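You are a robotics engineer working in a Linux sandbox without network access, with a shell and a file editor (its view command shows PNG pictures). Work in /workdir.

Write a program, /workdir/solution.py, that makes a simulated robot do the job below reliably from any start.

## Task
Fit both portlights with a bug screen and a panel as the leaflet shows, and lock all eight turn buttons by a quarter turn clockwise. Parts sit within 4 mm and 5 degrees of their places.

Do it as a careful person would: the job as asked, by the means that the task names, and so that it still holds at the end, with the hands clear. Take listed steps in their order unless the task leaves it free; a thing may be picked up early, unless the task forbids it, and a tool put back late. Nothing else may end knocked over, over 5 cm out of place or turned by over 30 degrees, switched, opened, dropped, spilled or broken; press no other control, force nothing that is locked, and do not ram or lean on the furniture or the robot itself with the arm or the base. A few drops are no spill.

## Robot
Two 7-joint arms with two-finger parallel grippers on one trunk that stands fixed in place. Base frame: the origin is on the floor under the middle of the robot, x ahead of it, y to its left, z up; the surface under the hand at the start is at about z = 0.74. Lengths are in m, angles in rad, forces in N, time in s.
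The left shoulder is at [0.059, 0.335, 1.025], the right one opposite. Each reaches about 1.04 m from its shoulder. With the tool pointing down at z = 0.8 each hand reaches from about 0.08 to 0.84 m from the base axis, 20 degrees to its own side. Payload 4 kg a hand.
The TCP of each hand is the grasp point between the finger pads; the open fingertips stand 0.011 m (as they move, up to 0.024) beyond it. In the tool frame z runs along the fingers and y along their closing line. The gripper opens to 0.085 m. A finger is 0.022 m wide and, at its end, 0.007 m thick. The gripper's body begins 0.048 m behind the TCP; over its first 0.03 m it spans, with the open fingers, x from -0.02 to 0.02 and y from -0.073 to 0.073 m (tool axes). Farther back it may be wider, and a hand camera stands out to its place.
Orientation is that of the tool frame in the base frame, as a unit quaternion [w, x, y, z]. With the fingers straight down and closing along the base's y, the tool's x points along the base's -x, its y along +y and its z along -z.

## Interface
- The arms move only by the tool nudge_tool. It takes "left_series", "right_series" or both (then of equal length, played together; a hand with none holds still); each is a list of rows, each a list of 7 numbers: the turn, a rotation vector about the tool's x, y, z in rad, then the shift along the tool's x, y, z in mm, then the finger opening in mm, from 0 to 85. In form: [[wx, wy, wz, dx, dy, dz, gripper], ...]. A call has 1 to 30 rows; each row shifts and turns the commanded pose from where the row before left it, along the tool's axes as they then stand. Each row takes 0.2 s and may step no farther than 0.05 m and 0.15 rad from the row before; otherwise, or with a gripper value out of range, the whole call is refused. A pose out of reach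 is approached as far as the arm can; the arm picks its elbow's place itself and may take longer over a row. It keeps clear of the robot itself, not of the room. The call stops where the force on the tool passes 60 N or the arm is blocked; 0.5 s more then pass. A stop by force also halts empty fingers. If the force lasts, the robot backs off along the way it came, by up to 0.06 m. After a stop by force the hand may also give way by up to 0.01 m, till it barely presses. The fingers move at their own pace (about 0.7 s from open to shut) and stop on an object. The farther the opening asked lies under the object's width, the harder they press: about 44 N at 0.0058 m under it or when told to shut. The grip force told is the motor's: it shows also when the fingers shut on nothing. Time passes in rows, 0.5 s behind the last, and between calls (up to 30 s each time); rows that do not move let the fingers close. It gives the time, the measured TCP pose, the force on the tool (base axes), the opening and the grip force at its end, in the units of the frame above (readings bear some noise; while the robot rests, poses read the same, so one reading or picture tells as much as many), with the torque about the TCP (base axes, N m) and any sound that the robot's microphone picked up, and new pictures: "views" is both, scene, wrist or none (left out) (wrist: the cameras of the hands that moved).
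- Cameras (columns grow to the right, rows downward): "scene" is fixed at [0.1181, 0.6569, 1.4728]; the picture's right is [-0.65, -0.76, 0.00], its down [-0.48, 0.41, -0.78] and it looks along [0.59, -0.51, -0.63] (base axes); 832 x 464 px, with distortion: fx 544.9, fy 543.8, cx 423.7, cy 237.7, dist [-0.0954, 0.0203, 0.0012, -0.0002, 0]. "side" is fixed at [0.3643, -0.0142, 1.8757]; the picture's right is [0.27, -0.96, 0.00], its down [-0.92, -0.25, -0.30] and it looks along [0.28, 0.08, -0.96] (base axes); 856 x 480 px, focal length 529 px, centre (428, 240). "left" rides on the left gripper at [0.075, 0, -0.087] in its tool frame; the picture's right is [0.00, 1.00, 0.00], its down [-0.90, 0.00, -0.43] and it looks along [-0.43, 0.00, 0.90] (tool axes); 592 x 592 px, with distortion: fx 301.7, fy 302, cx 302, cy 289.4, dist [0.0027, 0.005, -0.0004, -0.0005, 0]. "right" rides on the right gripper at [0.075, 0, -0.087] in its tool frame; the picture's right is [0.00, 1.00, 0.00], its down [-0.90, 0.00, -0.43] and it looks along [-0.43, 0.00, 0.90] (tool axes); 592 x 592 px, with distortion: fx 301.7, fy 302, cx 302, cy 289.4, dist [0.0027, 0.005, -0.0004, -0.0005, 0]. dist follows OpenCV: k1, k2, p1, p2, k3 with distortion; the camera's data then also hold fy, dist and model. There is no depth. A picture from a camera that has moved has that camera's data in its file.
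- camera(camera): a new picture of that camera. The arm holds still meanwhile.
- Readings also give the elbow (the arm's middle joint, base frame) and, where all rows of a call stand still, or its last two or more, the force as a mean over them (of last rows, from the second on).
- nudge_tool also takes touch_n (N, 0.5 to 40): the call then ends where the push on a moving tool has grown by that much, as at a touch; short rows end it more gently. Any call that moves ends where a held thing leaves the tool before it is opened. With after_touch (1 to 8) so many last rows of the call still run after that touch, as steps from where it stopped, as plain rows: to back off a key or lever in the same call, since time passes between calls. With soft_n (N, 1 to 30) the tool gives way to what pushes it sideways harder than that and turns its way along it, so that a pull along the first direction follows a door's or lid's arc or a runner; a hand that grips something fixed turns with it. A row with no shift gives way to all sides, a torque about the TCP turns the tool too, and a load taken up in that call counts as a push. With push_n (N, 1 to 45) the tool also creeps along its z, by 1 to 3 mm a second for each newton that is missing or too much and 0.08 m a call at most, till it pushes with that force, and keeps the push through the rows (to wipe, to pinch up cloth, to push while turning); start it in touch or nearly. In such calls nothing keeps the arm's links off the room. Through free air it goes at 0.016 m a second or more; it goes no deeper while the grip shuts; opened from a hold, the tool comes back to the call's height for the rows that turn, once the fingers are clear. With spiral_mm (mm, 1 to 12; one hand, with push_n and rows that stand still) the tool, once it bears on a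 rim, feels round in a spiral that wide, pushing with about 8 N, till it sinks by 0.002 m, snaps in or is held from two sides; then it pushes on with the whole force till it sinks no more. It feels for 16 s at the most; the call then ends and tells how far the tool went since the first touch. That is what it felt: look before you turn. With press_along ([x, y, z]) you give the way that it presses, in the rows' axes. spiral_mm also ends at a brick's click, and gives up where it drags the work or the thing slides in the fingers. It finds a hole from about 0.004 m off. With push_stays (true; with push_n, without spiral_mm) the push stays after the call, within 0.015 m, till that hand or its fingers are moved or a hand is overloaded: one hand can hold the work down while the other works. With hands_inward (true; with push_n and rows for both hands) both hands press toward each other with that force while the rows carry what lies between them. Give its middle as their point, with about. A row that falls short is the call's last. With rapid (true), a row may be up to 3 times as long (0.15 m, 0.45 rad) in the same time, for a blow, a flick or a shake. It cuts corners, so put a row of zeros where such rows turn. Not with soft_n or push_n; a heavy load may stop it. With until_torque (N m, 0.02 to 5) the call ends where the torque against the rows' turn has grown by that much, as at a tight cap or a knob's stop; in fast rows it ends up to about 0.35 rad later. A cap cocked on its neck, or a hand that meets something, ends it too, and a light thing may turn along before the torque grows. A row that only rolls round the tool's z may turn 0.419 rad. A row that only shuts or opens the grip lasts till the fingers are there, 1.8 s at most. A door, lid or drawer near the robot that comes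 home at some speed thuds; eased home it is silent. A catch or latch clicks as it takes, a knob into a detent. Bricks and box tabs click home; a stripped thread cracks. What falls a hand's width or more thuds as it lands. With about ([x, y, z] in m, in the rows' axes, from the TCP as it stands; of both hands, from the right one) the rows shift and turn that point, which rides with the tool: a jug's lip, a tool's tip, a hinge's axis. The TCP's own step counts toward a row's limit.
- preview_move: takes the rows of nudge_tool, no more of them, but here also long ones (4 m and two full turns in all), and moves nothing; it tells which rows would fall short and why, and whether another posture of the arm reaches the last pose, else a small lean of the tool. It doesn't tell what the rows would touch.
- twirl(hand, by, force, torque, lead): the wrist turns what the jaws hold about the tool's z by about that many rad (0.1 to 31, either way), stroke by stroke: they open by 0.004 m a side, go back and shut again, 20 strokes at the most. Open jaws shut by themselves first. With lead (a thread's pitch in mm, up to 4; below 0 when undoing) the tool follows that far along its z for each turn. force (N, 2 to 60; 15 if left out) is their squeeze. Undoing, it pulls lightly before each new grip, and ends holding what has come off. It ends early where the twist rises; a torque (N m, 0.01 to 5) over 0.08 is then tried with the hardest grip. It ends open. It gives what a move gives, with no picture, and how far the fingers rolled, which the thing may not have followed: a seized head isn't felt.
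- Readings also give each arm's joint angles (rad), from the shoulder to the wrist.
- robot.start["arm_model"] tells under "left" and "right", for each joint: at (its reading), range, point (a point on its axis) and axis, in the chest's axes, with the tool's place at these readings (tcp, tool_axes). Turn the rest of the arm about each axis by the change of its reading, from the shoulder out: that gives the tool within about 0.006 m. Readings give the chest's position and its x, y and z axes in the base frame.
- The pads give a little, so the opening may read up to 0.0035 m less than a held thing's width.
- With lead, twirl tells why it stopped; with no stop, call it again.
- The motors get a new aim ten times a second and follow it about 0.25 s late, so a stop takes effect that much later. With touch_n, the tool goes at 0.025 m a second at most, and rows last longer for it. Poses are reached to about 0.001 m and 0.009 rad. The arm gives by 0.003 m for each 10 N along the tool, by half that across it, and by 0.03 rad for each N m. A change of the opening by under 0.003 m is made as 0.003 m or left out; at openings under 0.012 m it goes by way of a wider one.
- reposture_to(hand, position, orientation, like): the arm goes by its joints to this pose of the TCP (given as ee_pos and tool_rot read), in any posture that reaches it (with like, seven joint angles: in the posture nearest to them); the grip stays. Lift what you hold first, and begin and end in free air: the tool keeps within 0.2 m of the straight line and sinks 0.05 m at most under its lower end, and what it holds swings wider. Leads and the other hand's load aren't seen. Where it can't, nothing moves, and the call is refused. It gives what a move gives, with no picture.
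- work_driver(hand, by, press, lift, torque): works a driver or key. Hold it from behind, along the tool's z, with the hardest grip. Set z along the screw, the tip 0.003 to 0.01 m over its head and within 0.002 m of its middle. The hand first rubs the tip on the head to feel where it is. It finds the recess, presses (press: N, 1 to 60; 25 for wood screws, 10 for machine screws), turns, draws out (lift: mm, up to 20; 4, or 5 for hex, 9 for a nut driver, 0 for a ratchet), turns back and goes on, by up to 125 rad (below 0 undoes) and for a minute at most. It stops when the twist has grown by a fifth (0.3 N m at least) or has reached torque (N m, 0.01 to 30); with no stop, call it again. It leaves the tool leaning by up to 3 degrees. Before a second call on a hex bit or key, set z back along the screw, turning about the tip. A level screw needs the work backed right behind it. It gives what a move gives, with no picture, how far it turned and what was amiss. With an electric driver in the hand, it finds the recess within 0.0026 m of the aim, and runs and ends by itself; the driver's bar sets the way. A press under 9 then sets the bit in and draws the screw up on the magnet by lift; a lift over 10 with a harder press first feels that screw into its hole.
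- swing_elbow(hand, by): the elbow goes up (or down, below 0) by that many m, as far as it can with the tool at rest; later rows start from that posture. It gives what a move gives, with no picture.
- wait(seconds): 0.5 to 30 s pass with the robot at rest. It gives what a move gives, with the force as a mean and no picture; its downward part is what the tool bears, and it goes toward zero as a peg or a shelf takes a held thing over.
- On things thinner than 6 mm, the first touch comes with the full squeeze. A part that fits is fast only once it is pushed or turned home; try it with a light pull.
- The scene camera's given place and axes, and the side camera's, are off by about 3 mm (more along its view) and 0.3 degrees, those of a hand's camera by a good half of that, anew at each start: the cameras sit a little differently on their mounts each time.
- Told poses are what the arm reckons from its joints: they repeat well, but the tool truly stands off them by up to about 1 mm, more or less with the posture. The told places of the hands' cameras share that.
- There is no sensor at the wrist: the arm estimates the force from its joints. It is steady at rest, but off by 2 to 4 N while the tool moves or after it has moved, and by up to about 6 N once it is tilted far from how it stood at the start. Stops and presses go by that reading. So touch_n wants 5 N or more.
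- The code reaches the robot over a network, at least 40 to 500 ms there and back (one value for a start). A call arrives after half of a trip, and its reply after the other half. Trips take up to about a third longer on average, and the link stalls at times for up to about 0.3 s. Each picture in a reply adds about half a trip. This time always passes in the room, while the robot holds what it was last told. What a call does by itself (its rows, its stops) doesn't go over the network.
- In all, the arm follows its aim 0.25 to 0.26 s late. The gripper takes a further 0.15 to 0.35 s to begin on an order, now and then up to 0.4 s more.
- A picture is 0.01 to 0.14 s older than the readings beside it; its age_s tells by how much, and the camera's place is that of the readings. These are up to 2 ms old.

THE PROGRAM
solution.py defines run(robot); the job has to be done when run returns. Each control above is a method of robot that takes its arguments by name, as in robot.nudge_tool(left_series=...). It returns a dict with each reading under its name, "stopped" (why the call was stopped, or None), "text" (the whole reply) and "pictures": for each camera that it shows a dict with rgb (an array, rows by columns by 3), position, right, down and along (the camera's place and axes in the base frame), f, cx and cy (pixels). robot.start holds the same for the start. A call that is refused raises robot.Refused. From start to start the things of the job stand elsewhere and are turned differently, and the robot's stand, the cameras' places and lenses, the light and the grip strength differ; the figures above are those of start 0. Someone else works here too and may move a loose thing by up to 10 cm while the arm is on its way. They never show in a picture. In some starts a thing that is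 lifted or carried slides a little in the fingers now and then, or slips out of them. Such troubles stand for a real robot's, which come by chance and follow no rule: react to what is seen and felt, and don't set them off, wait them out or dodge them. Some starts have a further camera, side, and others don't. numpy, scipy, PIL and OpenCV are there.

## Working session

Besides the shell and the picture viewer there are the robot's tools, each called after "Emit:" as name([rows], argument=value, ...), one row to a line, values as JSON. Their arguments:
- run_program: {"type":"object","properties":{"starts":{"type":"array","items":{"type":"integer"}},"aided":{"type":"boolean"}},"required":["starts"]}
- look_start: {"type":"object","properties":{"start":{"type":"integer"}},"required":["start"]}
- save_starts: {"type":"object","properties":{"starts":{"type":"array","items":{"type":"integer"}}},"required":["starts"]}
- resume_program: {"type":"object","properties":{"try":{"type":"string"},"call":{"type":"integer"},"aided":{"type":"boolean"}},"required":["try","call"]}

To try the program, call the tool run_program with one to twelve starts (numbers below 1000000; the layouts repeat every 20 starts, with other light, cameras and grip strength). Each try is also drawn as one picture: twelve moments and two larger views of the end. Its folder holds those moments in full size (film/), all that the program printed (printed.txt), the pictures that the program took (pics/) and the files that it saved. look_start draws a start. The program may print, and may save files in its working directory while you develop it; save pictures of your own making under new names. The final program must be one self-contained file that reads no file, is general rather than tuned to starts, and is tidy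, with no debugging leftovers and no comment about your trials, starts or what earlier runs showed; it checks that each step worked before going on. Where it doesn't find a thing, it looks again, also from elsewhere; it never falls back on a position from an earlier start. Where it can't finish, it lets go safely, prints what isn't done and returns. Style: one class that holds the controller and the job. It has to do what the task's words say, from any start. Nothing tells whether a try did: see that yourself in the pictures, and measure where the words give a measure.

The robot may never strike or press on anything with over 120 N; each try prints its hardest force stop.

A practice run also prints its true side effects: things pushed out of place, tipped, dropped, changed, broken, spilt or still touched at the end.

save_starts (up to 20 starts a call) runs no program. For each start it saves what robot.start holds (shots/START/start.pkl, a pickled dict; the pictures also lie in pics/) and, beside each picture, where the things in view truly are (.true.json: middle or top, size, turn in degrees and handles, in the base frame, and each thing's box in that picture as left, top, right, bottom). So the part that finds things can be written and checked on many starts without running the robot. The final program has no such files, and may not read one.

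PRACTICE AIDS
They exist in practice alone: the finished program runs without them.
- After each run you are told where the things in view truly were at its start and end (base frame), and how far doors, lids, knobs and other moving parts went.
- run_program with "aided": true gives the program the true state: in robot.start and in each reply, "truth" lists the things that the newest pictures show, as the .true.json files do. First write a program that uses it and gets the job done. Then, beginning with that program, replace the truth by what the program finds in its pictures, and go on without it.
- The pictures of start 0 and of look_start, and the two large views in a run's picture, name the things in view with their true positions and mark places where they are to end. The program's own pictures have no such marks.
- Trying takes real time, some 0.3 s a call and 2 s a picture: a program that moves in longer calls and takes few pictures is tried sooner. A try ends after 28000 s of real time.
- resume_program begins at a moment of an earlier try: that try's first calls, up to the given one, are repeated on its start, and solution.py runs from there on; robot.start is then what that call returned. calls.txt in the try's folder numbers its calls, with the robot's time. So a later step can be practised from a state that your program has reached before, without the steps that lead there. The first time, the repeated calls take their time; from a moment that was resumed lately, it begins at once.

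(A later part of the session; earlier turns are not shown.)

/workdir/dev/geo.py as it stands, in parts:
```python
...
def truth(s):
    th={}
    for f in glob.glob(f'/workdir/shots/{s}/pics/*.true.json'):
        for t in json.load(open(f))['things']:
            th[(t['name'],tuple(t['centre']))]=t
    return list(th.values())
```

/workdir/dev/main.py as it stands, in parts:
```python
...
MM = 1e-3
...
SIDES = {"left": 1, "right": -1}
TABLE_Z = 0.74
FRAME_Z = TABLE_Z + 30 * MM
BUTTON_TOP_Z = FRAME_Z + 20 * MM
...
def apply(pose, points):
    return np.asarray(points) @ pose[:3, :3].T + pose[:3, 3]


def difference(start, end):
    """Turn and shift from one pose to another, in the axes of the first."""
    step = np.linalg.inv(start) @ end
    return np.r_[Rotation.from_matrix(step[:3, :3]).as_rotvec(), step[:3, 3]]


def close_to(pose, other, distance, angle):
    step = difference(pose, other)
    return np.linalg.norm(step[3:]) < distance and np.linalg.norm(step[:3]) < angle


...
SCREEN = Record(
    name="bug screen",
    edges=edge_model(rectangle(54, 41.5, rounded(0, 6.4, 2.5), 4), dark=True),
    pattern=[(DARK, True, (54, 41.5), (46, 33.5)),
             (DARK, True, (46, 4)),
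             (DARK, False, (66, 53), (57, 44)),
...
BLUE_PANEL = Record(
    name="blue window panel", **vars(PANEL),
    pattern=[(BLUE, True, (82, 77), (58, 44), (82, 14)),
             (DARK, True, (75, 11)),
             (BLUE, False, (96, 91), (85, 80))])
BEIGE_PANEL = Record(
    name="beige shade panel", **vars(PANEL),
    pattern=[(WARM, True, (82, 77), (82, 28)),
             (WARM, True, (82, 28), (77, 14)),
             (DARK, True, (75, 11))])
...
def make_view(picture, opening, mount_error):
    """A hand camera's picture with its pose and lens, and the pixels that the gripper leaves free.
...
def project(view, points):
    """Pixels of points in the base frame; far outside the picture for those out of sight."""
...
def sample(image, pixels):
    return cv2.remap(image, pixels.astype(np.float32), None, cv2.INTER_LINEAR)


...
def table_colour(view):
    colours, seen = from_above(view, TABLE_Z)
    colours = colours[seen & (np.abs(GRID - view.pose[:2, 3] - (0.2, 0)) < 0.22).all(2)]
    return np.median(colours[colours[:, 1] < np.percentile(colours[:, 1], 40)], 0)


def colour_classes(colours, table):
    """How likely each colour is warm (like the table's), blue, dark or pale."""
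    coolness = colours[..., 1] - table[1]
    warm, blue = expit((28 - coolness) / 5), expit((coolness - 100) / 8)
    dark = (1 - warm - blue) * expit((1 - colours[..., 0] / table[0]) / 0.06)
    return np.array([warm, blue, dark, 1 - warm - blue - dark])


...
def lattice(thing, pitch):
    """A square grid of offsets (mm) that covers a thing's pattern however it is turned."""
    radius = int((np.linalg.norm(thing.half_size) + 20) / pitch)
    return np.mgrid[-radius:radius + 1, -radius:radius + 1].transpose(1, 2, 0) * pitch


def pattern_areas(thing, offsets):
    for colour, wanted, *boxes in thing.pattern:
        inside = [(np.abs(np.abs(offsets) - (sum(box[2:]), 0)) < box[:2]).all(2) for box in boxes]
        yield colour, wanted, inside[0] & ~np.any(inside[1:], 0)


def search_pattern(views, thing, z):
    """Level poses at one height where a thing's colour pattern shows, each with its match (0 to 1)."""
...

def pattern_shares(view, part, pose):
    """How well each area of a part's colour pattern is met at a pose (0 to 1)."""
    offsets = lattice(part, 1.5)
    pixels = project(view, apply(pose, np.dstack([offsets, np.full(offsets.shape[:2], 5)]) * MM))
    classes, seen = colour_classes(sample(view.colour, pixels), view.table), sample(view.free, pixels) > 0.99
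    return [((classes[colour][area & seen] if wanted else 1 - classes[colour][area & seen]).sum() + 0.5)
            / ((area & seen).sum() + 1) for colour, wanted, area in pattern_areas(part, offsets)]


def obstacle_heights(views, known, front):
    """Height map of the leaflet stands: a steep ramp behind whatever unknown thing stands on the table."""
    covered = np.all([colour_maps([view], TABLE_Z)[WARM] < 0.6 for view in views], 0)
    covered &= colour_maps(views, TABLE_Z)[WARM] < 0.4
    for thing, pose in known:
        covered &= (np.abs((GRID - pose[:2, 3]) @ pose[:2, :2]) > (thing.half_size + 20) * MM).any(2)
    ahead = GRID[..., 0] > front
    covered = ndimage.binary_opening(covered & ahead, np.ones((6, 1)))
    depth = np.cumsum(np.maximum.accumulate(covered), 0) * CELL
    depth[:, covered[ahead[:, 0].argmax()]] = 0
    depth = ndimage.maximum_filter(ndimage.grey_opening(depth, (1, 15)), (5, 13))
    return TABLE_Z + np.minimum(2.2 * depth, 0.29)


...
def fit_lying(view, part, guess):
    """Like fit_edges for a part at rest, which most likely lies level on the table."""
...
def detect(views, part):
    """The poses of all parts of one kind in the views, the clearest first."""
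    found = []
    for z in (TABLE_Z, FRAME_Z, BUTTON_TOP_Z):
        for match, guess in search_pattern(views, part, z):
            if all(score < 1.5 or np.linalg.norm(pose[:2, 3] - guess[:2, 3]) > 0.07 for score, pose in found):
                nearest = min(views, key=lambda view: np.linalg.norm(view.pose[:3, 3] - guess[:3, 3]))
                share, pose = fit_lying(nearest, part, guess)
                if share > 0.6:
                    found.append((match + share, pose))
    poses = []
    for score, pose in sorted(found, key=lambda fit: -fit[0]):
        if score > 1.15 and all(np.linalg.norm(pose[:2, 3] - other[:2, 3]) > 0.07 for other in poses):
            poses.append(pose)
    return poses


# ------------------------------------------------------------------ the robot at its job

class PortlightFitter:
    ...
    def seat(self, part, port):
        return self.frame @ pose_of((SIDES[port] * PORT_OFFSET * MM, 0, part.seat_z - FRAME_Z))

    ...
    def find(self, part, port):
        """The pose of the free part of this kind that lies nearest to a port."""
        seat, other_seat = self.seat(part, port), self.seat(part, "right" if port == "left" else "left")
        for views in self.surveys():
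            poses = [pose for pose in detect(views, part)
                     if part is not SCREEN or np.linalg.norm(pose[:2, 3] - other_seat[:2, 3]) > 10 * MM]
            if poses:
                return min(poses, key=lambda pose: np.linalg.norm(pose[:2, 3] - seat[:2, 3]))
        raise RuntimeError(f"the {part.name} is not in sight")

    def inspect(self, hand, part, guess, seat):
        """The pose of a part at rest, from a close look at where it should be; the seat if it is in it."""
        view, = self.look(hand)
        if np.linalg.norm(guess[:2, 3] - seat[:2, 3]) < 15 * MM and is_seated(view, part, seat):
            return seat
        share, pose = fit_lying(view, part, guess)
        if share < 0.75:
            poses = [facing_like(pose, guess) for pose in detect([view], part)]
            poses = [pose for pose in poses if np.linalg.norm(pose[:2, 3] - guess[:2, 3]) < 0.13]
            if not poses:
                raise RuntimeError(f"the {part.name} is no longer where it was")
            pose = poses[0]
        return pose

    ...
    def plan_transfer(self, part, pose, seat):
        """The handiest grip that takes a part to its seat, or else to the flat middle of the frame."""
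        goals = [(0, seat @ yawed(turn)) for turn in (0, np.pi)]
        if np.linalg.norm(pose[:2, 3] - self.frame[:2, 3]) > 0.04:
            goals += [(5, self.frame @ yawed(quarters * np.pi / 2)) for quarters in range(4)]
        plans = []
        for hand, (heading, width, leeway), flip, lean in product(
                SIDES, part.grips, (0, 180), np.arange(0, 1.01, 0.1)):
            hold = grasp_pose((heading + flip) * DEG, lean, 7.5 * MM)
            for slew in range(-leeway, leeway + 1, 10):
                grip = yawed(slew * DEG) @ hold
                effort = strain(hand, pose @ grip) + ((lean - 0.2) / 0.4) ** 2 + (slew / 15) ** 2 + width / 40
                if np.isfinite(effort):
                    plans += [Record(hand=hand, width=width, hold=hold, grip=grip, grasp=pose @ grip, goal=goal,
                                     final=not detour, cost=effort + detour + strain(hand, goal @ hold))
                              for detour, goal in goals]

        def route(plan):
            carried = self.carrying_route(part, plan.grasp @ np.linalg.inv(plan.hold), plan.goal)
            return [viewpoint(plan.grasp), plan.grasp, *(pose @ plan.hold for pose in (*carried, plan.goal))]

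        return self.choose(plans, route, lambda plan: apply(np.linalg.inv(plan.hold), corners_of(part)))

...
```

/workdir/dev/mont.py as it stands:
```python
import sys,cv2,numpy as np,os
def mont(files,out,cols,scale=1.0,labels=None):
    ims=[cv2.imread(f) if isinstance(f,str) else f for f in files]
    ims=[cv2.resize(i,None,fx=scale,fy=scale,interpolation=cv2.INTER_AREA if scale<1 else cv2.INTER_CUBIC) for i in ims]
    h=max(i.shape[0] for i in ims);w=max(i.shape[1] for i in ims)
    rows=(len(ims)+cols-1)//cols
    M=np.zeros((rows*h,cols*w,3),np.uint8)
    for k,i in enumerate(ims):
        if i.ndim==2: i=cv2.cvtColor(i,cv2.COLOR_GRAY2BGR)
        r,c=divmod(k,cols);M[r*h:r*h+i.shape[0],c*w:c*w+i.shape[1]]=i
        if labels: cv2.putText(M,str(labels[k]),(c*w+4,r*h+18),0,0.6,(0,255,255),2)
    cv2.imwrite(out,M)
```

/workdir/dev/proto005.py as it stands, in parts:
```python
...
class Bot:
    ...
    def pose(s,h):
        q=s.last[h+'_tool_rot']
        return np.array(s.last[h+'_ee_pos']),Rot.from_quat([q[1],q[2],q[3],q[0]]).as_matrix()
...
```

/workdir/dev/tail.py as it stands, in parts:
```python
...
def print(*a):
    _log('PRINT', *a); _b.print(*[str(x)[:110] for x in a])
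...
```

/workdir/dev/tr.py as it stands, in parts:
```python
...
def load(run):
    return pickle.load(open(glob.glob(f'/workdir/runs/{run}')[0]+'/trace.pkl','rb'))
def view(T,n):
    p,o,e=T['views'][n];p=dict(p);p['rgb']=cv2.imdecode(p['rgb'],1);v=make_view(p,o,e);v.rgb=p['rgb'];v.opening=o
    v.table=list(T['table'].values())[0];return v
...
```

```bash
cd /workdir/dev && cat tail.py build.sh tr.py t11.py && cat ../runs/008_start1/log.txt | cut -c1-220 | tail -120
```

```text
# ==== development tracing ====
import pickle as _pk, builtins as _b, time as _tm, traceback as _tb
_LOG = open('log.txt', 'w'); _VIEWS = []; _FITS = []
def _log(*a):
    _b.print(*a, file=_LOG, flush=True)
def _show(p):
    r = Rotation.from_matrix(p[:3, :3]).as_euler('xyz', degrees=True)
    return '(%.1f %.1f %.1f | %.1f %.1f %.1f)' % (*(p[:3, 3] * 1000), *r)
def print(*a):
    _log('PRINT', *a); _b.print(*[str(x)[:110] for x in a])
_mv = make_view
def make_view(picture, opening, err):
    v = _mv(picture, opening, err); v.n = len(_VIEWS)
    p = dict(picture); p['rgb'] = cv2.imencode('.png', np.asarray(p['rgb'], np.uint8))[1]
    _VIEWS.append((p, opening, np.array(err))); return v
def _wrapfit(name):
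    f = globals()[name]
    def g(view, thing, guess, *a, **k):
        _wrapfit.depth += 1
        try: out = f(view, thing, guess, *a, **k)
        finally: _wrapfit.depth -= 1
        if not _wrapfit.depth:
            n = view[0].n if isinstance(view, list) else view.n
            _log('   ', name, 'v%d' % n, getattr(thing, 'name', 'edges')[:5], '%.2f' % out[0], _show(out[1]), 'd', np.round(difference(guess, out[1]) * (57.3, 57.3, 57.3, 1e3, 1e3, 1e3), 1))
            _FITS.append((n, name, getattr(thing, 'name', None) or next(t.name + x for t in (FRAME, SCREEN, BLUE_PANEL) for x in ('', 'seated_') if getattr(t, x + 'edges', 0) is thing), guess, out))
        return out
    globals()[name] = g
_wrapfit.depth = 0
for _n in ('fit_edges', 'fit_freely', 'fit_lying'): _wrapfit(_n)
_det = detect
def detect(views, part):
    _wrapfit.depth += 1
    try: out = _det(views, part)
    finally: _wrapfit.depth -= 1
    _log('    detect v%d' % views[0].n, part.name, [_show(p) for p in out]); return out
def _wrap(name, after=None):
    f = getattr(PortlightFitter, name)
    def g(self, *a, **k):
        if not after: _log(name, 't=%.0f' % self.reading['time_s'], [x.name if hasattr(x, 'name') else x for x in a if isinstance(x, (str, tuple)) or hasattr(x, 'name')])
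        out = f(self, *a, **k)
        if after: after(self, out, *a, **k)
        return out
    setattr(PortlightFitter, name, g)
for _n in ('attempt', 'pick_up', 'put_down', 'line_up', 'let_go'): _wrap(_n)
def _sent(self, out, hand, rows, **k):
    r = self.reading
    _log('  send', hand[0], len(rows), k or '', 't=%.0f' % r['time_s'], _show(self.tool(hand)), 'F', r[hand + '_force'], 'w', r[hand + '_gripper_width'], 'q', np.round(r[hand + '_joint angles'], 1), r.get('heard') or '', (out or '')[:70])
_wrap('send', _sent)
def _chosen(self, p, *a, **k):
    g = getattr(p, 'grasp', p.grip)
    _log('  PLAN', p.hand, 'cost %.1f' % p.cost, 'lean %.2f' % np.arccos(-p.grip[2, 2]), 'heading %.0f' % np.degrees(np.arctan2(g[0, 1], -g[1, 1])), getattr(p, 'width', ''), _show(p.goal) if hasattr(p, 'goal') else '', 'slew %.0f' % np.degrees(yaw_of(p.grip @ np.linalg.inv(p.hold))) if hasattr(p, 'hold') else '')
_wrap('choose', _chosen)
_wrap('measure_port', lambda self, out, hand: _log('  PORT', hand, out * 1000, self.mount_error[hand] * 1000))
def run(robot):
    np.set_printoptions(precision=2, suppress=True, linewidth=220)
    job = PortlightFitter(robot)
    pm = robot.preview_move
    def preview(**k):
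        r = pm(**k); _log('  preview', r['text'][:150]); return r
    try: robot.preview_move = preview
    except Exception: pass
    try:
        _HOOK(job)
        job.run()
    except Exception:
        _log(_tb.format_exc()); raise
    finally:
        _pk.dump(dict(views=_VIEWS, fits=_FITS, heights=job.heights, frame=job.frame, table=job.table), open('trace.pkl', 'wb'))
def _HOOK(job): pass
#!/bin/sh
cd /workdir/dev; cat main.py tail.py $1 > ../solution.py; python -m pyflakes main.py 2>/dev/null; python -c "import ast;ast.parse(open('../solution.py').read())"
import sys,pickle,glob
from main import *
from mont import mont
np.set_printoptions(precision=2,suppress=True,linewidth=200)
THINGS={t.name:t for t in(FRAME,SCREEN,BLUE_PANEL,BEIGE_PANEL)}
def load(run):
    return pickle.load(open(glob.glob(f'/workdir/runs/{run}')[0]+'/trace.pkl','rb'))
def view(T,n):
    p,o,e=T['views'][n];p=dict(p);p['rgb']=cv2.imdecode(p['rgb'],1);v=make_view(p,o,e);v.rgb=p['rgb'];v.opening=o
    v.table=list(T['table'].values())[0];return v
def show(p):
    r=Rotation.from_matrix(p[:3,:3]).as_euler('xyz',degrees=True)
    return '(%.1f %.1f %.1f | %.1f %.1f %.1f)'%(*(p[:3,3]*1000),*r)
def overlay(v,items,zoom=1,dots=True):
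    im=cv2.resize(v.rgb[...,::-1].copy(),None,fx=zoom,fy=zoom,interpolation=cv2.INTER_CUBIC)
    for t,p,*cov in items:
        pts,n,f,cl=find_edges(v,getattr(t,'edges',t),p,1*MM,cov[0] if cov else ())
        if not len(pts): continue
        uv=project(v,apply(p,pts));e=((uv-f)*n).sum(1)
        for q,ee,c in zip(uv,e,cl):
            cv2.circle(im,tuple(np.int32((q+0.5)*zoom*16-8)),16,(0,255,0) if abs(ee)<1 and c>0.3 else (0,0,255),-1,cv2.LINE_AA,4)
    return im
def crop(v,im,p,half,zoom):
    c=np.int32(project(v,p)*zoom);im=cv2.copyMakeBorder(im,*[1000]*4,0);c=c+1000
    return im[c[1]-half:c[1]+half,c[0]-half:c[0]+half]
from tr import *
T=load('008_start1')
def cands(views,part):
    for z in (TABLE_Z,FRAME_Z,BUTTON_TOP_Z):
        for m,g in search_pattern(views,part,z):
            v=min(views,key=lambda v:np.linalg.norm(v.pose[:3,3]-g[:3,3]))
            s,p=fit_lying(v,part,g);sh=pattern_shares(v,part,p)
            if s>0.55: print('  %.2f %.2f %.2f'%(m,s,np.prod(sh)),np.array(sh),show(p))
for ns in((19,20),(21,),(27,)):
    vs=[view(T,n) for n in ns]
    for v in vs: v.table=T['table']['left' if v.pose[1,3]>0.1 else 'right']
    print(ns);cands(vs,SCREEN)
for f in T['fits']:
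    if 'seated' in f[2]:
        v=view(T,f[0]);part=SCREEN if 'bug' in f[2] else BLUE_PANEL if f[3][1,3]>0 else BEIGE_PANEL
        print(part.name,round(f[4][0],2),np.array(pattern_shares(v,part,f[4][1])),difference(f[3],f[4][1])*(57,57,57,1e3,1e3,1e3))
  send r 5  t=252 (633.6 -424.8 844.4 | 179.8 -16.7 -7.6) F [-1.2, 1.7, -0.8] w 0.0139 q [-0.5  0.7 -0.5  1.6  0.6  0.6 -0.4]  
    fit_freely v43 blue  0.96 (638.5 -426.1 811.0 | 0.1 -0.0 82.4) d [-0.4 -0.2 -0.1 -0.6 -0.3  0.6]
  send r 23  t=258 (656.8 119.3 842.6 | 179.7 -17.0 0.2) F [-0.9, 2.2, -0.1] w 0.0139 q [ 0.6  1.1 -0.4  0.7  0.6  1.2 -0.9]  
line_up t=258 ['right', 'blue window panel']
    fit_freely v44 blue  0.97 (661.4 118.9 809.5 | -0.2 -0.0 90.2) d [ 0.1  0.  -0.1  0.2  0.1 -0.2]
    fit_edges v44 edges 1.00 (660.7 -31.1 770.1 | -0.0 0.0 90.1) d [-0.   0.  -0.1 -0.  -0.3  0.1]
  send r 2  t=261 (655.3 119.6 828.7 | 179.7 -17.0 0.2) F [0.0, 0.4, -1.8] w 0.0139 q [ 0.6  1.1 -0.4  0.7  0.6  1.1 -1. ]  
    fit_freely v45 blue  0.98 (660.5 119.0 795.4 | -0.2 0.0 90.1) d [ 0.   0.1  0.1 -0.1 -0.2 -0.1]
    fit_edges v45 edges 1.00 (661.0 -31.1 770.0 | -0.0 -0.0 90.1) d [-0.  -0.  -0.   0.  -0.6 -0. ]
  send r 20 {'touch_n': 7} t=266 (656.3 119.6 803.7 | -179.9 -16.9 0.2) F [-1.0, 0.2, 3.1] w 0.0139 q [ 0.6  1.2 -0.3  0.8  0.6  1.1 -1. ]  
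  send r 2  t=268 (656.4 119.8 803.6 | -179.9 -16.9 0.2) F [0.3, 0.9, -2.2] w 0.034 q [ 0.6  1.2 -0.3  0.8  0.6  1.1 -1. ]  
  send r 4  t=270 (655.6 119.5 830.1 | 179.7 -16.6 0.3) F [-0.3, -0.1, -2.1] w 0.034 q [ 0.6  1.1 -0.4  0.7  0.6  1.1 -0.9]  
  send r 3  t=272 (647.5 119.3 922.7 | -179.8 -17.6 0.2) F [-0.2, 0.5, -2.5] w 0.0852 q [ 0.6  1.  -0.4  0.7  0.5  1.3 -0.9]  
    fit_edges v46 edges 1.00 (661.4 119.7 770.5 | 0.0 -0.2 90.1) d [ 0.  -0.2 -0.   0.8 -1.5  0.5]
attempt t=272 ['lock left button 1', 'left', (50, 61)]
  send r 19  t=277 (448.4 -530.1 1079.9 | 179.8 -23.0 -25.9) F [-1.6, 0.5, -1.3] w 0.0852 q [-0.5  0.  -0.   1.8 -0.   0.9  0. ]  
  preview every row is in reach
  PLAN left cost 0.0 lean 0.00 heading 0   
  send l 14  t=281 (597.9 169.7 840.7 | -179.7 -0.5 90.3) F [-1.2, 0.3, 1.1] w 0.0223 q [ 0.1  0.8 -0.4  1.3  0.3  1.  -2.1]  
  send l 10 {'touch_n': 9} t=284 (598.9 168.8 801.4 | -179.8 0.3 90.2) F [-1.6, -0.4, 0.9] w 0.0223 q [ 0.1  0.9 -0.4  1.4  0.4  0.9 -2.1]  
  send l 2  t=285 (598.8 168.7 801.6 | 179.8 0.5 90.1) F [-2.3, 1.2, 2.3] w 0.0079 q [ 0.1  0.9 -0.4  1.4  0.4  0.9 -2.1]  
  send l 16  t=289 (598.4 169.3 801.6 | 179.7 -0.0 -1.3) F [-2.7, 0.6, 1.5] w 0.0079 q [-0.1  1.  -0.8  1.4  0.7  1.1 -0.8] click 
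  send l 2  t=291 (599.2 168.7 801.6 | 179.8 -0.0 -1.8) F [0.2, 0.1, 1.8] w 0.0199 q [-0.1  1.  -0.8  1.4  0.7  1.1 -0.8]  
  send l 3  t=292 (599.4 168.6 841.5 | 179.7 -0.1 -1.7) F [-0.9, -0.2, 1.4] w 0.0199 q [-0.1  0.9 -0.8  1.3  0.7  1.1 -0.7]  
attempt t=292 ['lock left button 2', 'left', (-50, 61)]
  preview every row is in reach
  PLAN left cost 0.0 lean 0.00 heading 0   
  send l 15  t=296 (599.2 69.0 841.1 | 179.9 -0.1 90.0) F [-1.2, 0.7, 0.1] w 0.0228 q [ 0.3  0.9 -0.4  1.2  0.4  1.1 -2.2]  
  send l 10 {'touch_n': 9} t=298 (598.6 69.0 801.6 | 180.0 -0.2 90.4) F [0.9, -0.5, 1.1] w 0.0228 q [ 0.3  1.  -0.4  1.2  0.4  1.  -2.3]  
  send l 2  t=300 (598.8 69.0 801.6 | 180.0 -0.2 90.2) F [1.3, -0.3, 1.5] w 0.0079 q [ 0.3  1.  -0.4  1.2  0.4  1.  -2.3]  
  send l 16  t=304 (598.7 69.3 801.7 | 180.0 0.1 -1.0) F [0.4, -0.7, 1.3] w 0.0079 q [ 0.1  1.  -0.7  1.2  0.7  1.1 -0.9] click 
  send l 2  t=305 (598.7 69.2 801.9 | 180.0 0.1 -1.8) F [-0.9, 0.5, 0.7] w 0.0199 q [ 0.1  1.  -0.7  1.2  0.7  1.1 -0.8]  
  send l 3  t=307 (598.4 68.8 842.1 | 180.0 0.0 -1.8) F [-1.3, -0.4, -0.3] w 0.0199 q [ 0.1  1.  -0.8  1.2  0.7  1.2 -0.8]  
attempt t=307 ['lock left button 3', 'left', (-50, -61)]
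  preview every row is in reach
  PLAN left cost 6.2 lean 0.00 heading 0   
  send l 15  t=311 (720.6 69.2 841.0 | -179.8 -0.2 90.2) F [-0.5, 1.3, 0.6] w 0.0228 q [ 0.3  1.3 -0.4  0.4  0.4  1.6 -2. ]  
  send l 10 {'touch_n': 9} t=313 (721.8 68.9 800.6 | -180.0 0.5 90.1) F [0.5, 0.0, 1.4] w 0.0228 q [ 0.3  1.3 -0.4  0.5  0.4  1.4 -2. ]  
  send l 2  t=315 (720.8 68.7 800.9 | -179.8 0.5 90.0) F [-2.9, 0.2, 2.3] w 0.0079 q [ 0.3  1.3 -0.4  0.5  0.4  1.4 -2. ]  
  send l 16  t=319 (720.4 69.2 800.9 | 179.7 0.3 -1.1) F [-6.9, 0.5, 2.8] w 0.0079 q [ 0.3  1.3 -0.6  0.4  0.6  1.5 -0.5] click 
  send l 2  t=321 (720.4 69.1 800.9 | 179.7 0.3 -1.3) F [-1.3, 0.2, 1.2] w 0.0199 q [ 0.3  1.3 -0.6  0.4  0.6  1.5 -0.5]  
  send l 3  t=322 (722.1 69.5 841.2 | 179.3 -0.2 -1.8) F [-0.6, 0.5, -0.4] w 0.0199 q [ 0.3  1.3 -0.6  0.4  0.6  1.5 -0.5]  
attempt t=322 ['lock left button 4', 'left', (50, -61)]
  preview every row is in reach
  PLAN left cost 0.9 lean 0.00 heading 0   
  send l 15  t=326 (720.5 169.1 842.3 | -179.7 -0.2 90.1) F [-0.1, -0.6, 0.9] w 0.0228 q [ 0.1  1.1 -0.4  0.7  0.4  1.4 -1.9]  
  send l 11 {'touch_n': 9} t=329 (720.5 169.3 801.4 | 179.9 -0.1 90.4) F [0.3, 0.3, 1.0] w 0.0228 q [ 0.1  1.2 -0.4  0.7  0.4  1.3 -2. ]  
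  send l 2  t=330 (720.7 169.2 801.0 | 179.6 -0.6 90.2) F [1.9, -0.4, 0.4] w 0.0079 q [ 0.1  1.2 -0.4  0.7  0.4  1.3 -2. ]  
  send l 16  t=334 (721.0 169.0 801.1 | -179.9 -0.5 -1.3) F [2.5, 0.8, 1.2] w 0.0079 q [ 0.   1.2 -0.7  0.7  0.6  1.3 -0.5] click 
  send l 2  t=336 (719.9 169.1 801.0 | -179.7 0.0 -1.8) F [-1.0, 0.5, 1.8] w 0.0199 q [ 0.1  1.2 -0.7  0.7  0.6  1.3 -0.5]  
  send l 3  t=337 (719.9 169.1 840.9 | -179.7 0.0 -1.8) F [-0.7, 1.1, 0.2] w 0.0199 q [ 0.1  1.2 -0.7  0.7  0.6  1.4 -0.4]  
attempt t=337 ['fit the beige shade panel', 'beige shade panel', 'right']
  send l 10  t=340 (538.8 329.7 1079.9 | 179.8 -34.4 0.3) F [0.1, -0.1, 2.8] w 0.0852 q [-1.   0.1 -1.   1.9  0.2  0.6 -0.1]  
  send r 7  t=342 (539.2 -330.9 1080.3 | -179.8 -34.1 -0.3) F [-0.2, 0.6, -0.6] w 0.0852 q [-0.3  0.  -0.3  1.9  0.   0.6 -0. ]  
    detect v47 beige shade panel ['(615.7 334.0 740.8 | -0.0 -0.0 96.4)']
  send r 7  t=350 (450.6 -530.3 1079.6 | -179.9 -23.2 -25.9) F [-1.0, 1.3, -1.8] w 0.0852 q [-0.5  0.   0.   1.8 -0.   0.9  0.1]  
  preview every row is in reach
  PLAN left cost 2.1 lean 0.60 heading -84 24 (660.8 -181.1 770.0 | 0.0 0.0 90.2) slew 0
  send l 13  t=354 (612.7 360.2 888.2 | -179.8 -34.5 -84.0) F [-0.4, -0.8, 1.9] w 0.0852 q [-0.9  1.2 -1.2  1.3  0.5  1.2  1.3]  
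    fit_lying v49 beige 1.00 (616.7 334.7 740.2 | 0.0 -0.1 96.4) d [ 0.1 -0.   0.1  0.6 -1.1 -0.5]
pick_up t=355 ['beige shade panel']
  send l 3  t=356 (615.5 344.2 804.3 | 179.8 -34.2 -83.7) F [2.1, -0.4, 0.8] w 0.0544 q [-0.8  1.3 -1.2  1.4  0.6  1.   1.3]  
    fit_lying v50 beige 1.00 (617.3 334.3 740.2 | 0.1 -0.1 96.4) d [ 0.  -0.  -0.  -0.5 -0.5 -0. ]
  send l 8 {'touch_n': 9} t=360 (615.9 344.3 774.0 | 179.8 -34.2 -83.7) F [-0.1, 0.7, -0.2] w 0.0544 q [-0.8  1.3 -1.1  1.4  0.6  1.   1.3]  
  send l 2  t=361 (615.8 344.2 774.4 | -179.9 -34.4 -83.4) F [-0.1, 0.5, 1.8] w 0.0248 q [-0.8  1.3 -1.1  1.4  0.6  1.   1.3]  
put_down t=361 ['beige shade panel']
  send l 5  t=363 (615.6 344.9 843.8 | -179.8 -34.3 -83.3) F [1.0, -0.3, -1.2] w 0.0248 q [-0.9  1.2 -1.2  1.4  0.5  1.1  1.3]  
    fit_freely v51 beige 0.99 (617.1 335.0 809.4 | 0.1 -0.2 96.4) d [ 0.3 -0.2 -0.3 -0.  -0.2 -0.4]
  send l 22  t=369 (659.7 -171.9 842.4 | -179.3 -34.2 -89.9) F [0.5, 0.9, 0.3] w 0.0248 q [ 0.2  1.3 -1.   0.7  0.6  1.   0.9]  
line_up t=369 ['left', 'beige shade panel']
    fit_freely v52 beige 0.98 (659.7 -181.8 808.3 | -0.0 0.0 90.2) d [-0.1  0.   0.1 -0.4 -0.1 -0.1]
    fit_edges v52 edges 0.00 (660.4 -31.1 770.0 | 0.0 0.0 90.2) d [0. 0. 0. 0. 0. 0.]
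  send l 2  t=371 (659.7 -171.1 828.6 | -179.7 -34.6 -89.7) F [-0.6, -0.6, 1.5] w 0.0248 q [ 0.2  1.3 -1.   0.7  0.5  1.   0.9]  
    fit_freely v53 beige 0.98 (660.4 -181.3 794.9 | -0.0 0.0 90.2) d [ 0.1 -0.1 -0.  -0.   0.1 -0.2]
    fit_edges v53 edges 0.00 (660.4 -31.1 770.0 | 0.0 0.0 90.2) d [0. 0. 0. 0. 0. 0.]
  send l 20 {'touch_n': 7} t=377 (660.0 -171.8 804.3 | -179.8 -34.5 -89.8) F [0.0, -0.2, 5.4] w 0.0248 q [ 0.2  1.4 -1.   0.7  0.5  0.9  0.9]  
  send l 2  t=379 (659.8 -171.6 804.3 | -179.8 -34.5 -89.7) F [0.1, 0.4, 1.5] w 0.0439 q [ 0.2  1.4 -1.   0.8  0.5  0.9  0.9]  
  send l 4  t=380 (660.3 -171.4 830.5 | -179.8 -34.5 -89.7) F [1.5, -0.2, 0.4] w 0.0439 q [ 0.2  1.3 -1.   0.7  0.5  1.   0.9]  
  send l 3  t=382 (659.8 -155.7 918.4 | -179.9 -34.2 -89.9) F [0.6, 0.1, -0.4] w 0.0852 q [ 0.2  1.2 -1.   0.7  0.5  1.1  0.9]  
    fit_edges v54 edges 1.00 (660.2 -180.8 770.1 | 0.1 -0.2 90.1) d [ 0.1 -0.2 -0.1  0.3  0.6  0.1]
attempt t=383 ['lock right button 1', 'right', (50, 61)]
  send l 22  t=389 (452.6 529.6 1080.6 | 179.8 -22.8 25.4) F [0.4, 1.1, 0.0] w 0.0852 q [-1.1  0.1 -0.6  1.8  0.   0.9  0. ]  
  preview every row is in reach
  PLAN right cost 0.0 lean 0.00 heading 0   
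  send r 22  t=395 (597.8 -131.0 841.4 | -179.8 -0.0 90.2) F [0.6, 1.8, -1.8] w 0.0223 q [ 0.2  0.8 -0.4  1.3  0.3  1.1  1. ]  
  send r 10 {'touch_n': 9} t=398 (599.6 -131.7 801.3 | -179.8 -0.0 90.2) F [-2.4, 1.7, -1.0] w 0.0223 q [ 0.2  0.9 -0.3  1.3  0.3  1.   1. ]  
  send r 2  t=399 (599.9 -131.6 801.5 | 179.7 0.2 90.2) F [-1.2, 2.3, -0.8] w 0.0079 q [ 0.2  0.9 -0.3  1.3  0.3  1.   1. ]  
  send r 16  t=403 (599.5 -131.2 801.6 | -179.7 -0.1 -1.0) F [-4.4, 1.9, 0.0] w 0.0079 q [ 0.4  0.9  0.1  1.3 -0.1  0.9 -0.3] click 
  send r 2  t=405 (599.6 -131.6 801.2 | -179.7 -0.1 -1.5) F [-1.6, 0.2, -0.6] w 0.0199 q [ 0.4  0.9  0.1  1.3 -0.1  0.9 -0.3]  
  send r 3  t=407 (600.1 -130.4 840.3 | -179.7 -0.1 -1.5) F [-0.5, 0.3, -0.8] w 0.0199 q [ 0.4  0.8  0.1  1.3 -0.1  1.  -0.3]  
attempt t=407 ['lock right button 2', 'right', (-50, 61)]
  preview every row is in reach
  PLAN right cost 0.0 lean 0.00 heading 0   
  send r 15  t=410 (599.6 -230.9 842.7 | 179.8 0.1 90.2) F [-0.3, 2.3, -2.4] w 0.0228 q [-0.   0.8 -0.4  1.4  0.3  1.   1.2]  
  send r 11 {'touch_n': 9} t=413 (599.5 -231.1 801.3 | -179.7 0.3 90.0) F [-0.6, 1.3, -0.9] w 0.0228 q [-0.   0.9 -0.3  1.4  0.3  0.9  1.1]  
  send r 2  t=415 (599.9 -231.1 802.1 | -179.8 0.3 90.0) F [1.2, 1.1, -1.8] w 0.0079 q [-0.   0.9 -0.3  1.4  0.3  0.9  1.1]  
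  send r 16  t=419 (599.9 -231.3 802.2 | -179.9 0.1 -1.3) F [1.2, 3.1, 2.8] w 0.0079 q [ 0.2  0.8  0.1  1.4 -0.1  0.9 -0.1] click 
  send r 2  t=420 (599.2 -232.0 801.7 | 179.9 0.2 -2.1) F [-1.1, 1.1, -0.5] w 0.0199 q [ 0.2  0.8  0.1  1.4 -0.1  0.9 -0.2]  
  send r 3  t=422 (599.3 -231.5 841.4 | 179.9 0.1 -2.1) F [-1.6, 1.1, -0.8] w 0.0199 q [ 0.2  0.8  0.1  1.4 -0.1  1.  -0.2]  
attempt t=422 ['lock right button 3', 'right', (-50, -61)]
  preview every row is in reach
  PLAN right cost 0.2 lean 0.00 heading 0   
  send r 15  t=425 (721.7 -230.5 841.3 | -179.9 0.1 90.1) F [-1.7, 1.5, -0.9] w 0.0228 q [ 0.1  1.1 -0.3  0.8  0.3  1.3  1.3]  
  send r 10 {'touch_n': 9} t=428 (722.2 -230.4 801.6 | -179.9 0.1 90.0) F [-0.4, 1.6, -0.3] w 0.0228 q [ 0.1  1.1 -0.3  0.8  0.3  1.2  1.3]  
  send r 2  t=430 (721.9 -230.4 801.5 | -179.9 0.1 90.3) F [-2.0, 1.6, 0.8] w 0.0079 q [ 0.1  1.1 -0.3  0.8  0.3  1.2  1.3]  
  send r 16  t=434 (722.4 -231.4 801.5 | 179.9 -0.3 -1.0) F [3.5, 0.6, 0.5] w 0.0079 q [ 0.2  1.1  0.   0.8 -0.   1.2 -0.2] click 
  send r 2  t=435 (721.9 -230.4 801.3 | -179.8 0.1 -1.6) F [0.2, 0.0, -0.7] w 0.0199 q [ 0.2  1.1  0.   0.8 -0.   1.2 -0.2]  
  send r 3  t=436 (722.2 -230.3 842.0 | -179.8 0.1 -1.5) F [-1.7, 1.1, -1.0] w 0.0199 q [ 0.2  1.1  0.   0.8 -0.   1.3 -0.2]  
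attempt t=436 ['lock right button 4', 'right', (50, -61)]
  preview every row is in reach
  PLAN right cost 0.8 lean 0.10 heading -0   
  send r 15  t=440 (721.7 -132.3 841.7 | 179.7 -5.7 89.9) F [-1.3, 1.5, -0.6] w 0.0228 q [ 0.2  1.1 -0.3  0.7  0.2  1.3  1.2]  
  send r 10 {'touch_n': 9} t=443 (721.5 -133.2 802.1 | -179.8 -5.8 89.9) F [0.1, 1.0, -0.5] w 0.0228 q [ 0.2  1.2 -0.3  0.7  0.2  1.3  1.2]  
  send r 2  t=445 (722.0 -133.0 802.1 | -179.9 -5.8 90.2) F [2.5, 1.7, -0.9] w 0.0079 q [ 0.2  1.2 -0.3  0.7  0.2  1.3  1.2]  
  send r 16  t=449 (720.0 -131.2 802.3 | 179.9 -5.7 -1.1) F [1.8, 0.0, -1.4] w 0.0079 q [ 0.3  1.1  0.1  0.9 -0.   1.1 -0.3] click 
  send r 2  t=450 (719.6 -130.9 802.1 | 179.9 -5.7 -1.6) F [-1.5, 1.2, -1.7] w 0.0199 q [ 0.3  1.1  0.1  0.9 -0.   1.1 -0.3]  
  send r 3  t=451 (719.7 -130.8 842.7 | 179.9 -5.8 -1.6) F [0.6, 2.3, -1.8] w 0.0199 q [ 0.3  1.   0.1  0.8 -0.   1.2 -0.3]  
attempt t=451 ['clear the hands']
  send r 16  t=456 (450.9 -529.2 1080.7 | 180.0 -22.6 -25.9) F [0.6, 1.3, -2.9] w 0.0852 q [-0.1  0.   0.4  1.8 -0.   0.9  0.1]  
PRINT All done.
```

```bash
cd /workdir/dev && cat t10.py geo.py; ls ../runs ../shots 2>/dev/null | head -60
```

```text
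from main import *
import pickle,time
from mont import mont
ims=[]
for s in range(1,11):
    r=pickle.load(open(f'../runs/006_start{s}/survey.pkl','rb'))
    views=[make_view(r['pictures'][h],85,np.zeros(3)) for h in SIDES]
    for v in views: v.table=table_colour(v)
    t0=time.time()
    m,g=search_pattern(views,FRAME,FRAME_Z)[0];e,f=fit_edges(views,FRAME.edges,g,(0.003,0.1,0.01,0.002),8*MM)
    known=[(p,q) for p in(SCREEN,BLUE_PANEL,BEIGE_PANEL) for q in detect(views,p)]
    print(s,round(m,2),round(e,2),[(p.name[:3],*(q[:3,3]*1000).round().astype(int).tolist()) for p,q in known],round(time.time()-t0,1))
    H=obstacle_heights(views,[(FRAME,f),*known],f[0,3]-0.07)
    w=colour_maps(views,0.74)[WARM]
    ims.append(np.uint8(np.dstack([w*160,w*160,np.maximum(w*160*(H<0.741),(H>0.741)*(120+(H-0.74)*450))]))[::-1,::-1])
mont(ims,'m1.png',3,1.0)
import numpy as np, cv2, pickle, json, glob
def project(pic,P):
    P=np.asarray(P,float)
    d=P-np.asarray(pic['position'])
    z=d@np.asarray(pic['along']);x=d@np.asarray(pic['right'])/z;y=d@np.asarray(pic['down'])/z
    if 'dist' in pic:
        k1,k2,p1,p2,k3=pic['dist'];r2=x*x+y*y;f=1+k1*r2+k2*r2*r2+k3*r2**3
        x,y=x*f+2*p1*x*y+p2*(r2+2*x*x),y*f+p1*(r2+2*y*y)+2*p2*x*y
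    return np.stack([pic['f']*x+pic['cx'],pic.get('fy',pic['f'])*y+pic['cy']],-1)
def ortho(pic,c,half,res,z,yaw=0):
    # image up = +x, image left = +y
    n0=int(2*half[0]/res);n1=int(2*half[1]/res)
    a=-(np.arange(n0)-(n0-1)/2)*res;b=-(np.arange(n1)-(n1-1)/2)*res
    A,B=np.meshgrid(a,b,indexing='ij')
    X=c[0]+A*np.cos(yaw)-B*np.sin(yaw);Y=c[1]+A*np.sin(yaw)+B*np.cos(yaw)
    uv=project(pic,np.stack([X,Y,np.full_like(X,z)],-1)).astype(np.float32)
    return cv2.remap(pic['rgb'][...,::-1].copy(),uv[...,0],uv[...,1],cv2.INTER_CUBIC)
def loadpic(png):
    p=json.load(open(png[:-4]+'.json'));p['rgb']=cv2.imread(png)[...,::-1].copy()
    for k in('position','right','down','along'):p[k]=np.array(p[k])
    return p
def truth(s):
    th={}
    for f in glob.glob(f'/workdir/shots/{s}/pics/*.true.json'):
        for t in json.load(open(f))['things']:
            th[(t['name'],tuple(t['centre']))]=t
    return list(th.values())
../runs:
002_start0
003_start0
004_start0
005_start0
006_start1
006_start10
006_start2
006_start3
006_start4
006_start5
006_start6
006_start7
006_start8
006_start9
007_start1
008_start1

../shots:
0
1
10
11
12
13
14
15
16
17
18
19
2
3
4
5
6
7
8
9
```

```bash
cd /workdir/dev && python - <<'EOF'
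s=open('main.py').read()
old=s[s.index('def pattern_shares'):s.index('def obstacle_heights')]
new='''def likeness(view, part, pose):
    """How well a part's colour pattern is met at a pose (0 to 1)."""
    offsets = lattice(part, 1.5)
    pixels = project(view, apply(pose, np.dstack([offsets, np.full(offsets.shape[:2], 5)]) * MM))
    classes, seen = colour_classes(sample(view.colour, pixels), view.table), sample(view.free, pixels) > 0.99
    match = 1.0
    for colour, wanted, area in pattern_areas(part, offsets):
        share = (classes[colour][area & seen].sum() + 0.5) / ((area & seen).sum() + 1)
        match *= share if wanted else 1 - share
    return match


'''
s=s.replace(old,new)
open('main.py','w').write(s)
EOF
cat > t12.py <<'EOF'
from tr import *
import geo
for s in range(1,11):
    r=pickle.load(open(f'../runs/006_start{s}/survey.pkl','rb'))
    views=[make_view(r['pictures'][h],85,np.zeros(3)) for h in SIDES]
    for v in views: v.table=table_colour(v)
    tr=geo.truth(s)
    out=[]
    for part,key in((SCREEN,'screen'),(BLUE_PANEL,'window'),(BEIGE_PANEL,'shade')):
        cs=[np.array(t['centre']) for t in tr if key in t['name']]
        seen=[]
        for z in (TABLE_Z,FRAME_Z,BUTTON_TOP_Z):
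            for m,g in search_pattern(views,part,z):
                v=min(views,key=lambda v:np.linalg.norm(v.pose[:3,3]-g[:3,3]))
                sh,p=fit_lying(v,part,g);l=likeness(v,part,p)
                d=min([np.linalg.norm(c[:2]-p[:2,3]) for c in cs]+[9])
                if sh>0.55 and not any(close_to(p,q,0.002,0.05) for q in seen):
                    seen.append(p);out.append('%s%s %.2f/%.2f'%(key[:2],'+' if d<0.006 and abs(p[2,3]-0.74)<0.004 else '~' if d<0.05 else '-',sh,l))
    print(s,' | '.join(out))
EOF
python t12.py; python -c "
import geo
print([ (t['name'],t['centre']) for t in geo.truth(1)])"
```

```text
1 sc+ 1.00/0.89 | sc+ 1.00/0.86 | sc- 0.73/0.01 | sc~ 0.96/0.89 | sc~ 0.90/0.83 | sc- 0.80/0.22 | sc~ 0.83/0.75 | sc~ 0.90/0.76 | sc- 0.80/0.12 | wi+ 0.98/0.72 | wi~ 0.86/0.50 | wi- 0.56/0.29 | sh+ 0.99/0.90
2 sc~ 1.00/0.92 | sc+ 0.96/0.80 | sc+ 1.00/0.78 | sc+ 1.00/0.91 | sc- 0.79/0.25 | sc~ 0.72/0.64 | sc~ 0.77/0.67 | sc- 0.81/0.26 | wi+ 0.98/0.67 | wi~ 0.83/0.46 | sh+ 0.97/0.85
3 sc+ 1.00/0.90 | sc+ 1.00/0.63 | sc~ 0.94/0.87 | sc~ 0.90/0.56 | sc- 0.82/0.02 | sc~ 0.66/0.76 | sc~ 0.73/0.50 | sc- 0.85/0.03 | wi+ 0.91/0.69 | sh+ 0.94/0.85 | sh+ 0.90/0.84
4 sc+ 0.88/0.86 | sc+ 1.00/0.77 | sc~ 1.00/0.77 | sc+ 0.91/0.89 | sc- 0.81/0.21 | sc~ 0.75/0.62 | sc~ 0.75/0.68 | sc- 0.81/0.21 | wi+ 0.94/0.66 | sh+ 0.98/0.88 | sh+ 0.99/0.87
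5 sc+ 1.00/0.90 | sc+ 1.00/0.73 | sc- 0.75/0.01 | sc~ 1.00/0.88 | sc~ 0.99/0.71 | sc- 0.81/0.17 | sc~ 0.78/0.75 | sc~ 0.70/0.54 | sc- 0.80/0.25 | wi+ 0.99/0.73 | wi- 0.69/0.02 | sh+ 0.99/0.82
6 sc+ 1.00/0.91 | sc+ 1.00/0.87 | sc~ 1.00/0.91 | sc~ 0.89/0.85 | sc~ 0.90/0.80 | sc~ 0.71/0.52 | wi+ 0.99/0.74 | wi- 0.67/0.26 | wi+ 0.99/0.73 | wi- 0.56/0.02 | sh+ 0.99/0.86
7 sc+ 1.00/0.89 | sc+ 1.00/0.81 | sc~ 0.98/0.88 | sc~ 0.93/0.81 | sc- 0.75/0.16 | sc~ 0.75/0.67 | sc~ 0.75/0.58 | wi+ 0.98/0.70 | wi- 0.60/0.29 | sh+ 0.97/0.87 | sh~ 0.64/0.83
8 sc~ 1.00/0.91 | sc+ 1.00/0.84 | sc- 0.77/0.01 | sc~ 0.90/0.81 | sc~ 0.91/0.89 | sc- 0.79/0.28 | sc~ 0.76/0.66 | sc~ 0.76/0.65 | sc- 0.80/0.28 | wi+ 0.98/0.76 | wi- 0.57/0.30 | sh+ 0.95/0.84 | sh~ 0.95/0.83
9 sc~ 1.00/0.93 | sc+ 0.98/0.92 | sc- 0.77/0.29 | sc+ 1.00/0.91 | sc~ 0.89/0.89 | sc- 0.91/0.01 | sc~ 0.79/0.75 | sc~ 0.74/0.62 | sc- 0.91/0.01 | wi+ 0.94/0.67 | wi~ 0.83/0.47 | sh+ 0.96/0.90 | sh~ 0.96/0.89 | sh~ 0.66/0.81
10 sc+ 1.00/0.91 | sc+ 1.00/0.85 | sc- 0.90/0.19 | sc~ 1.00/0.91 | sc+ 1.00/0.88 | sc- 0.89/0.26 | sc~ 0.92/0.84 | sc~ 0.78/0.61 | wi+ 0.95/0.71 | wi~ 0.82/0.48 | sh+ 0.96/0.91 | sh+ 0.96/0.91
[('bug screen', [0.825, 0.335, 0.75]), ('blue window panel', [0.639, -0.423, 0.753]), ('bug screen', [0.866, -0.327, 0.75]), ('beige shade panel', [0.617, 0.334, 0.753]), ('first portlight turn button', [0.599, 0.17, 0.782]), ('second portlight turn button', [0.599, 0.07, 0.782]), ('fifth portlight turn button', [0.599, -0.13, 0.782]), ('sixth portlight turn button', [0.599, -0.23, 0.782]), ('third portlight turn button', [0.721, 0.17, 0.782]), ('fourth portlight turn button', [0.721, 0.07, 0.782]), ('seventh portlight turn button', [0.721, -0.13, 0.782]), ('eighth portlight turn button', [0.721, -0.23, 0.782])]
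```

```bash
cd /workdir/dev && python - <<'EOF'
s=open('main.py').read()
old=s[s.index('def detect(views, part):'):s.index('# ------------------------------------------------------------------ the robot at its job')]
new='''def detect(views, part):
    """The poses of all parts of one kind in the views, the clearest first."""
    found = []
    for z in (TABLE_Z, FRAME_Z, BUTTON_TOP_Z):
        for guess in (guess for _, guess in search_pattern(views, part, z)):
            if all(score < 1.6 or distance(pose, guess) > 0.07 for score, pose in found):
                nearest = min(views, key=lambda view: distance(view.pose, guess))
                share, pose = fit_lying(nearest, part, guess)
                match = likeness(nearest, part, pose)
                if share > 0.6 and match > 0.4 and share + match > 1.25:
                    found.append((share + match, pose))
    poses = []
    for _, pose in sorted(found, key=lambda fit: -fit[0]):
        if all(distance(pose, other) > 0.07 for other in poses):
            poses.append(pose)
    return poses


'''
s=s.replace(old,new)
s=s.replace('''def close_to(pose, other, distance, angle):
    step = difference(pose, other)
    return np.linalg.norm(step[3:]) < distance and np.linalg.norm(step[:3]) < angle
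''','''def distance(pose, other):
    """How far two poses lie apart, seen from above."""
    return np.linalg.norm(pose[:2, 3] - other[:2, 3])


def close_to(pose, other, shift, angle):
    step = difference(pose, other)
    return np.linalg.norm(step[3:]) < shift and np.linalg.norm(step[:3]) < angle
''')
s=s.replace("np.linalg.norm(pose[:2, 3] - other_seat[:2, 3])","distance(pose, other_seat)")
s=s.replace("np.linalg.norm(pose[:2, 3] - seat[:2, 3])","distance(pose, seat)")
s=s.replace("np.linalg.norm(guess[:2, 3] - seat[:2, 3])","distance(guess, seat)")
s=s.replace("np.linalg.norm(pose[:2, 3] - guess[:2, 3])","distance(pose, guess)")
s=s.replace("np.linalg.norm(pose[:2, 3] - self.frame[:2, 3])","distance(pose, self.frame)")
s=s.replace("        if share < 0.75:\n            poses = [facing","        if share < 0.75 or likeness(view, part, pose) < 0.4:\n            poses = [facing")
open('main.py','w').write(s)
EOF
./build.sh
```

```text
(no output)
```

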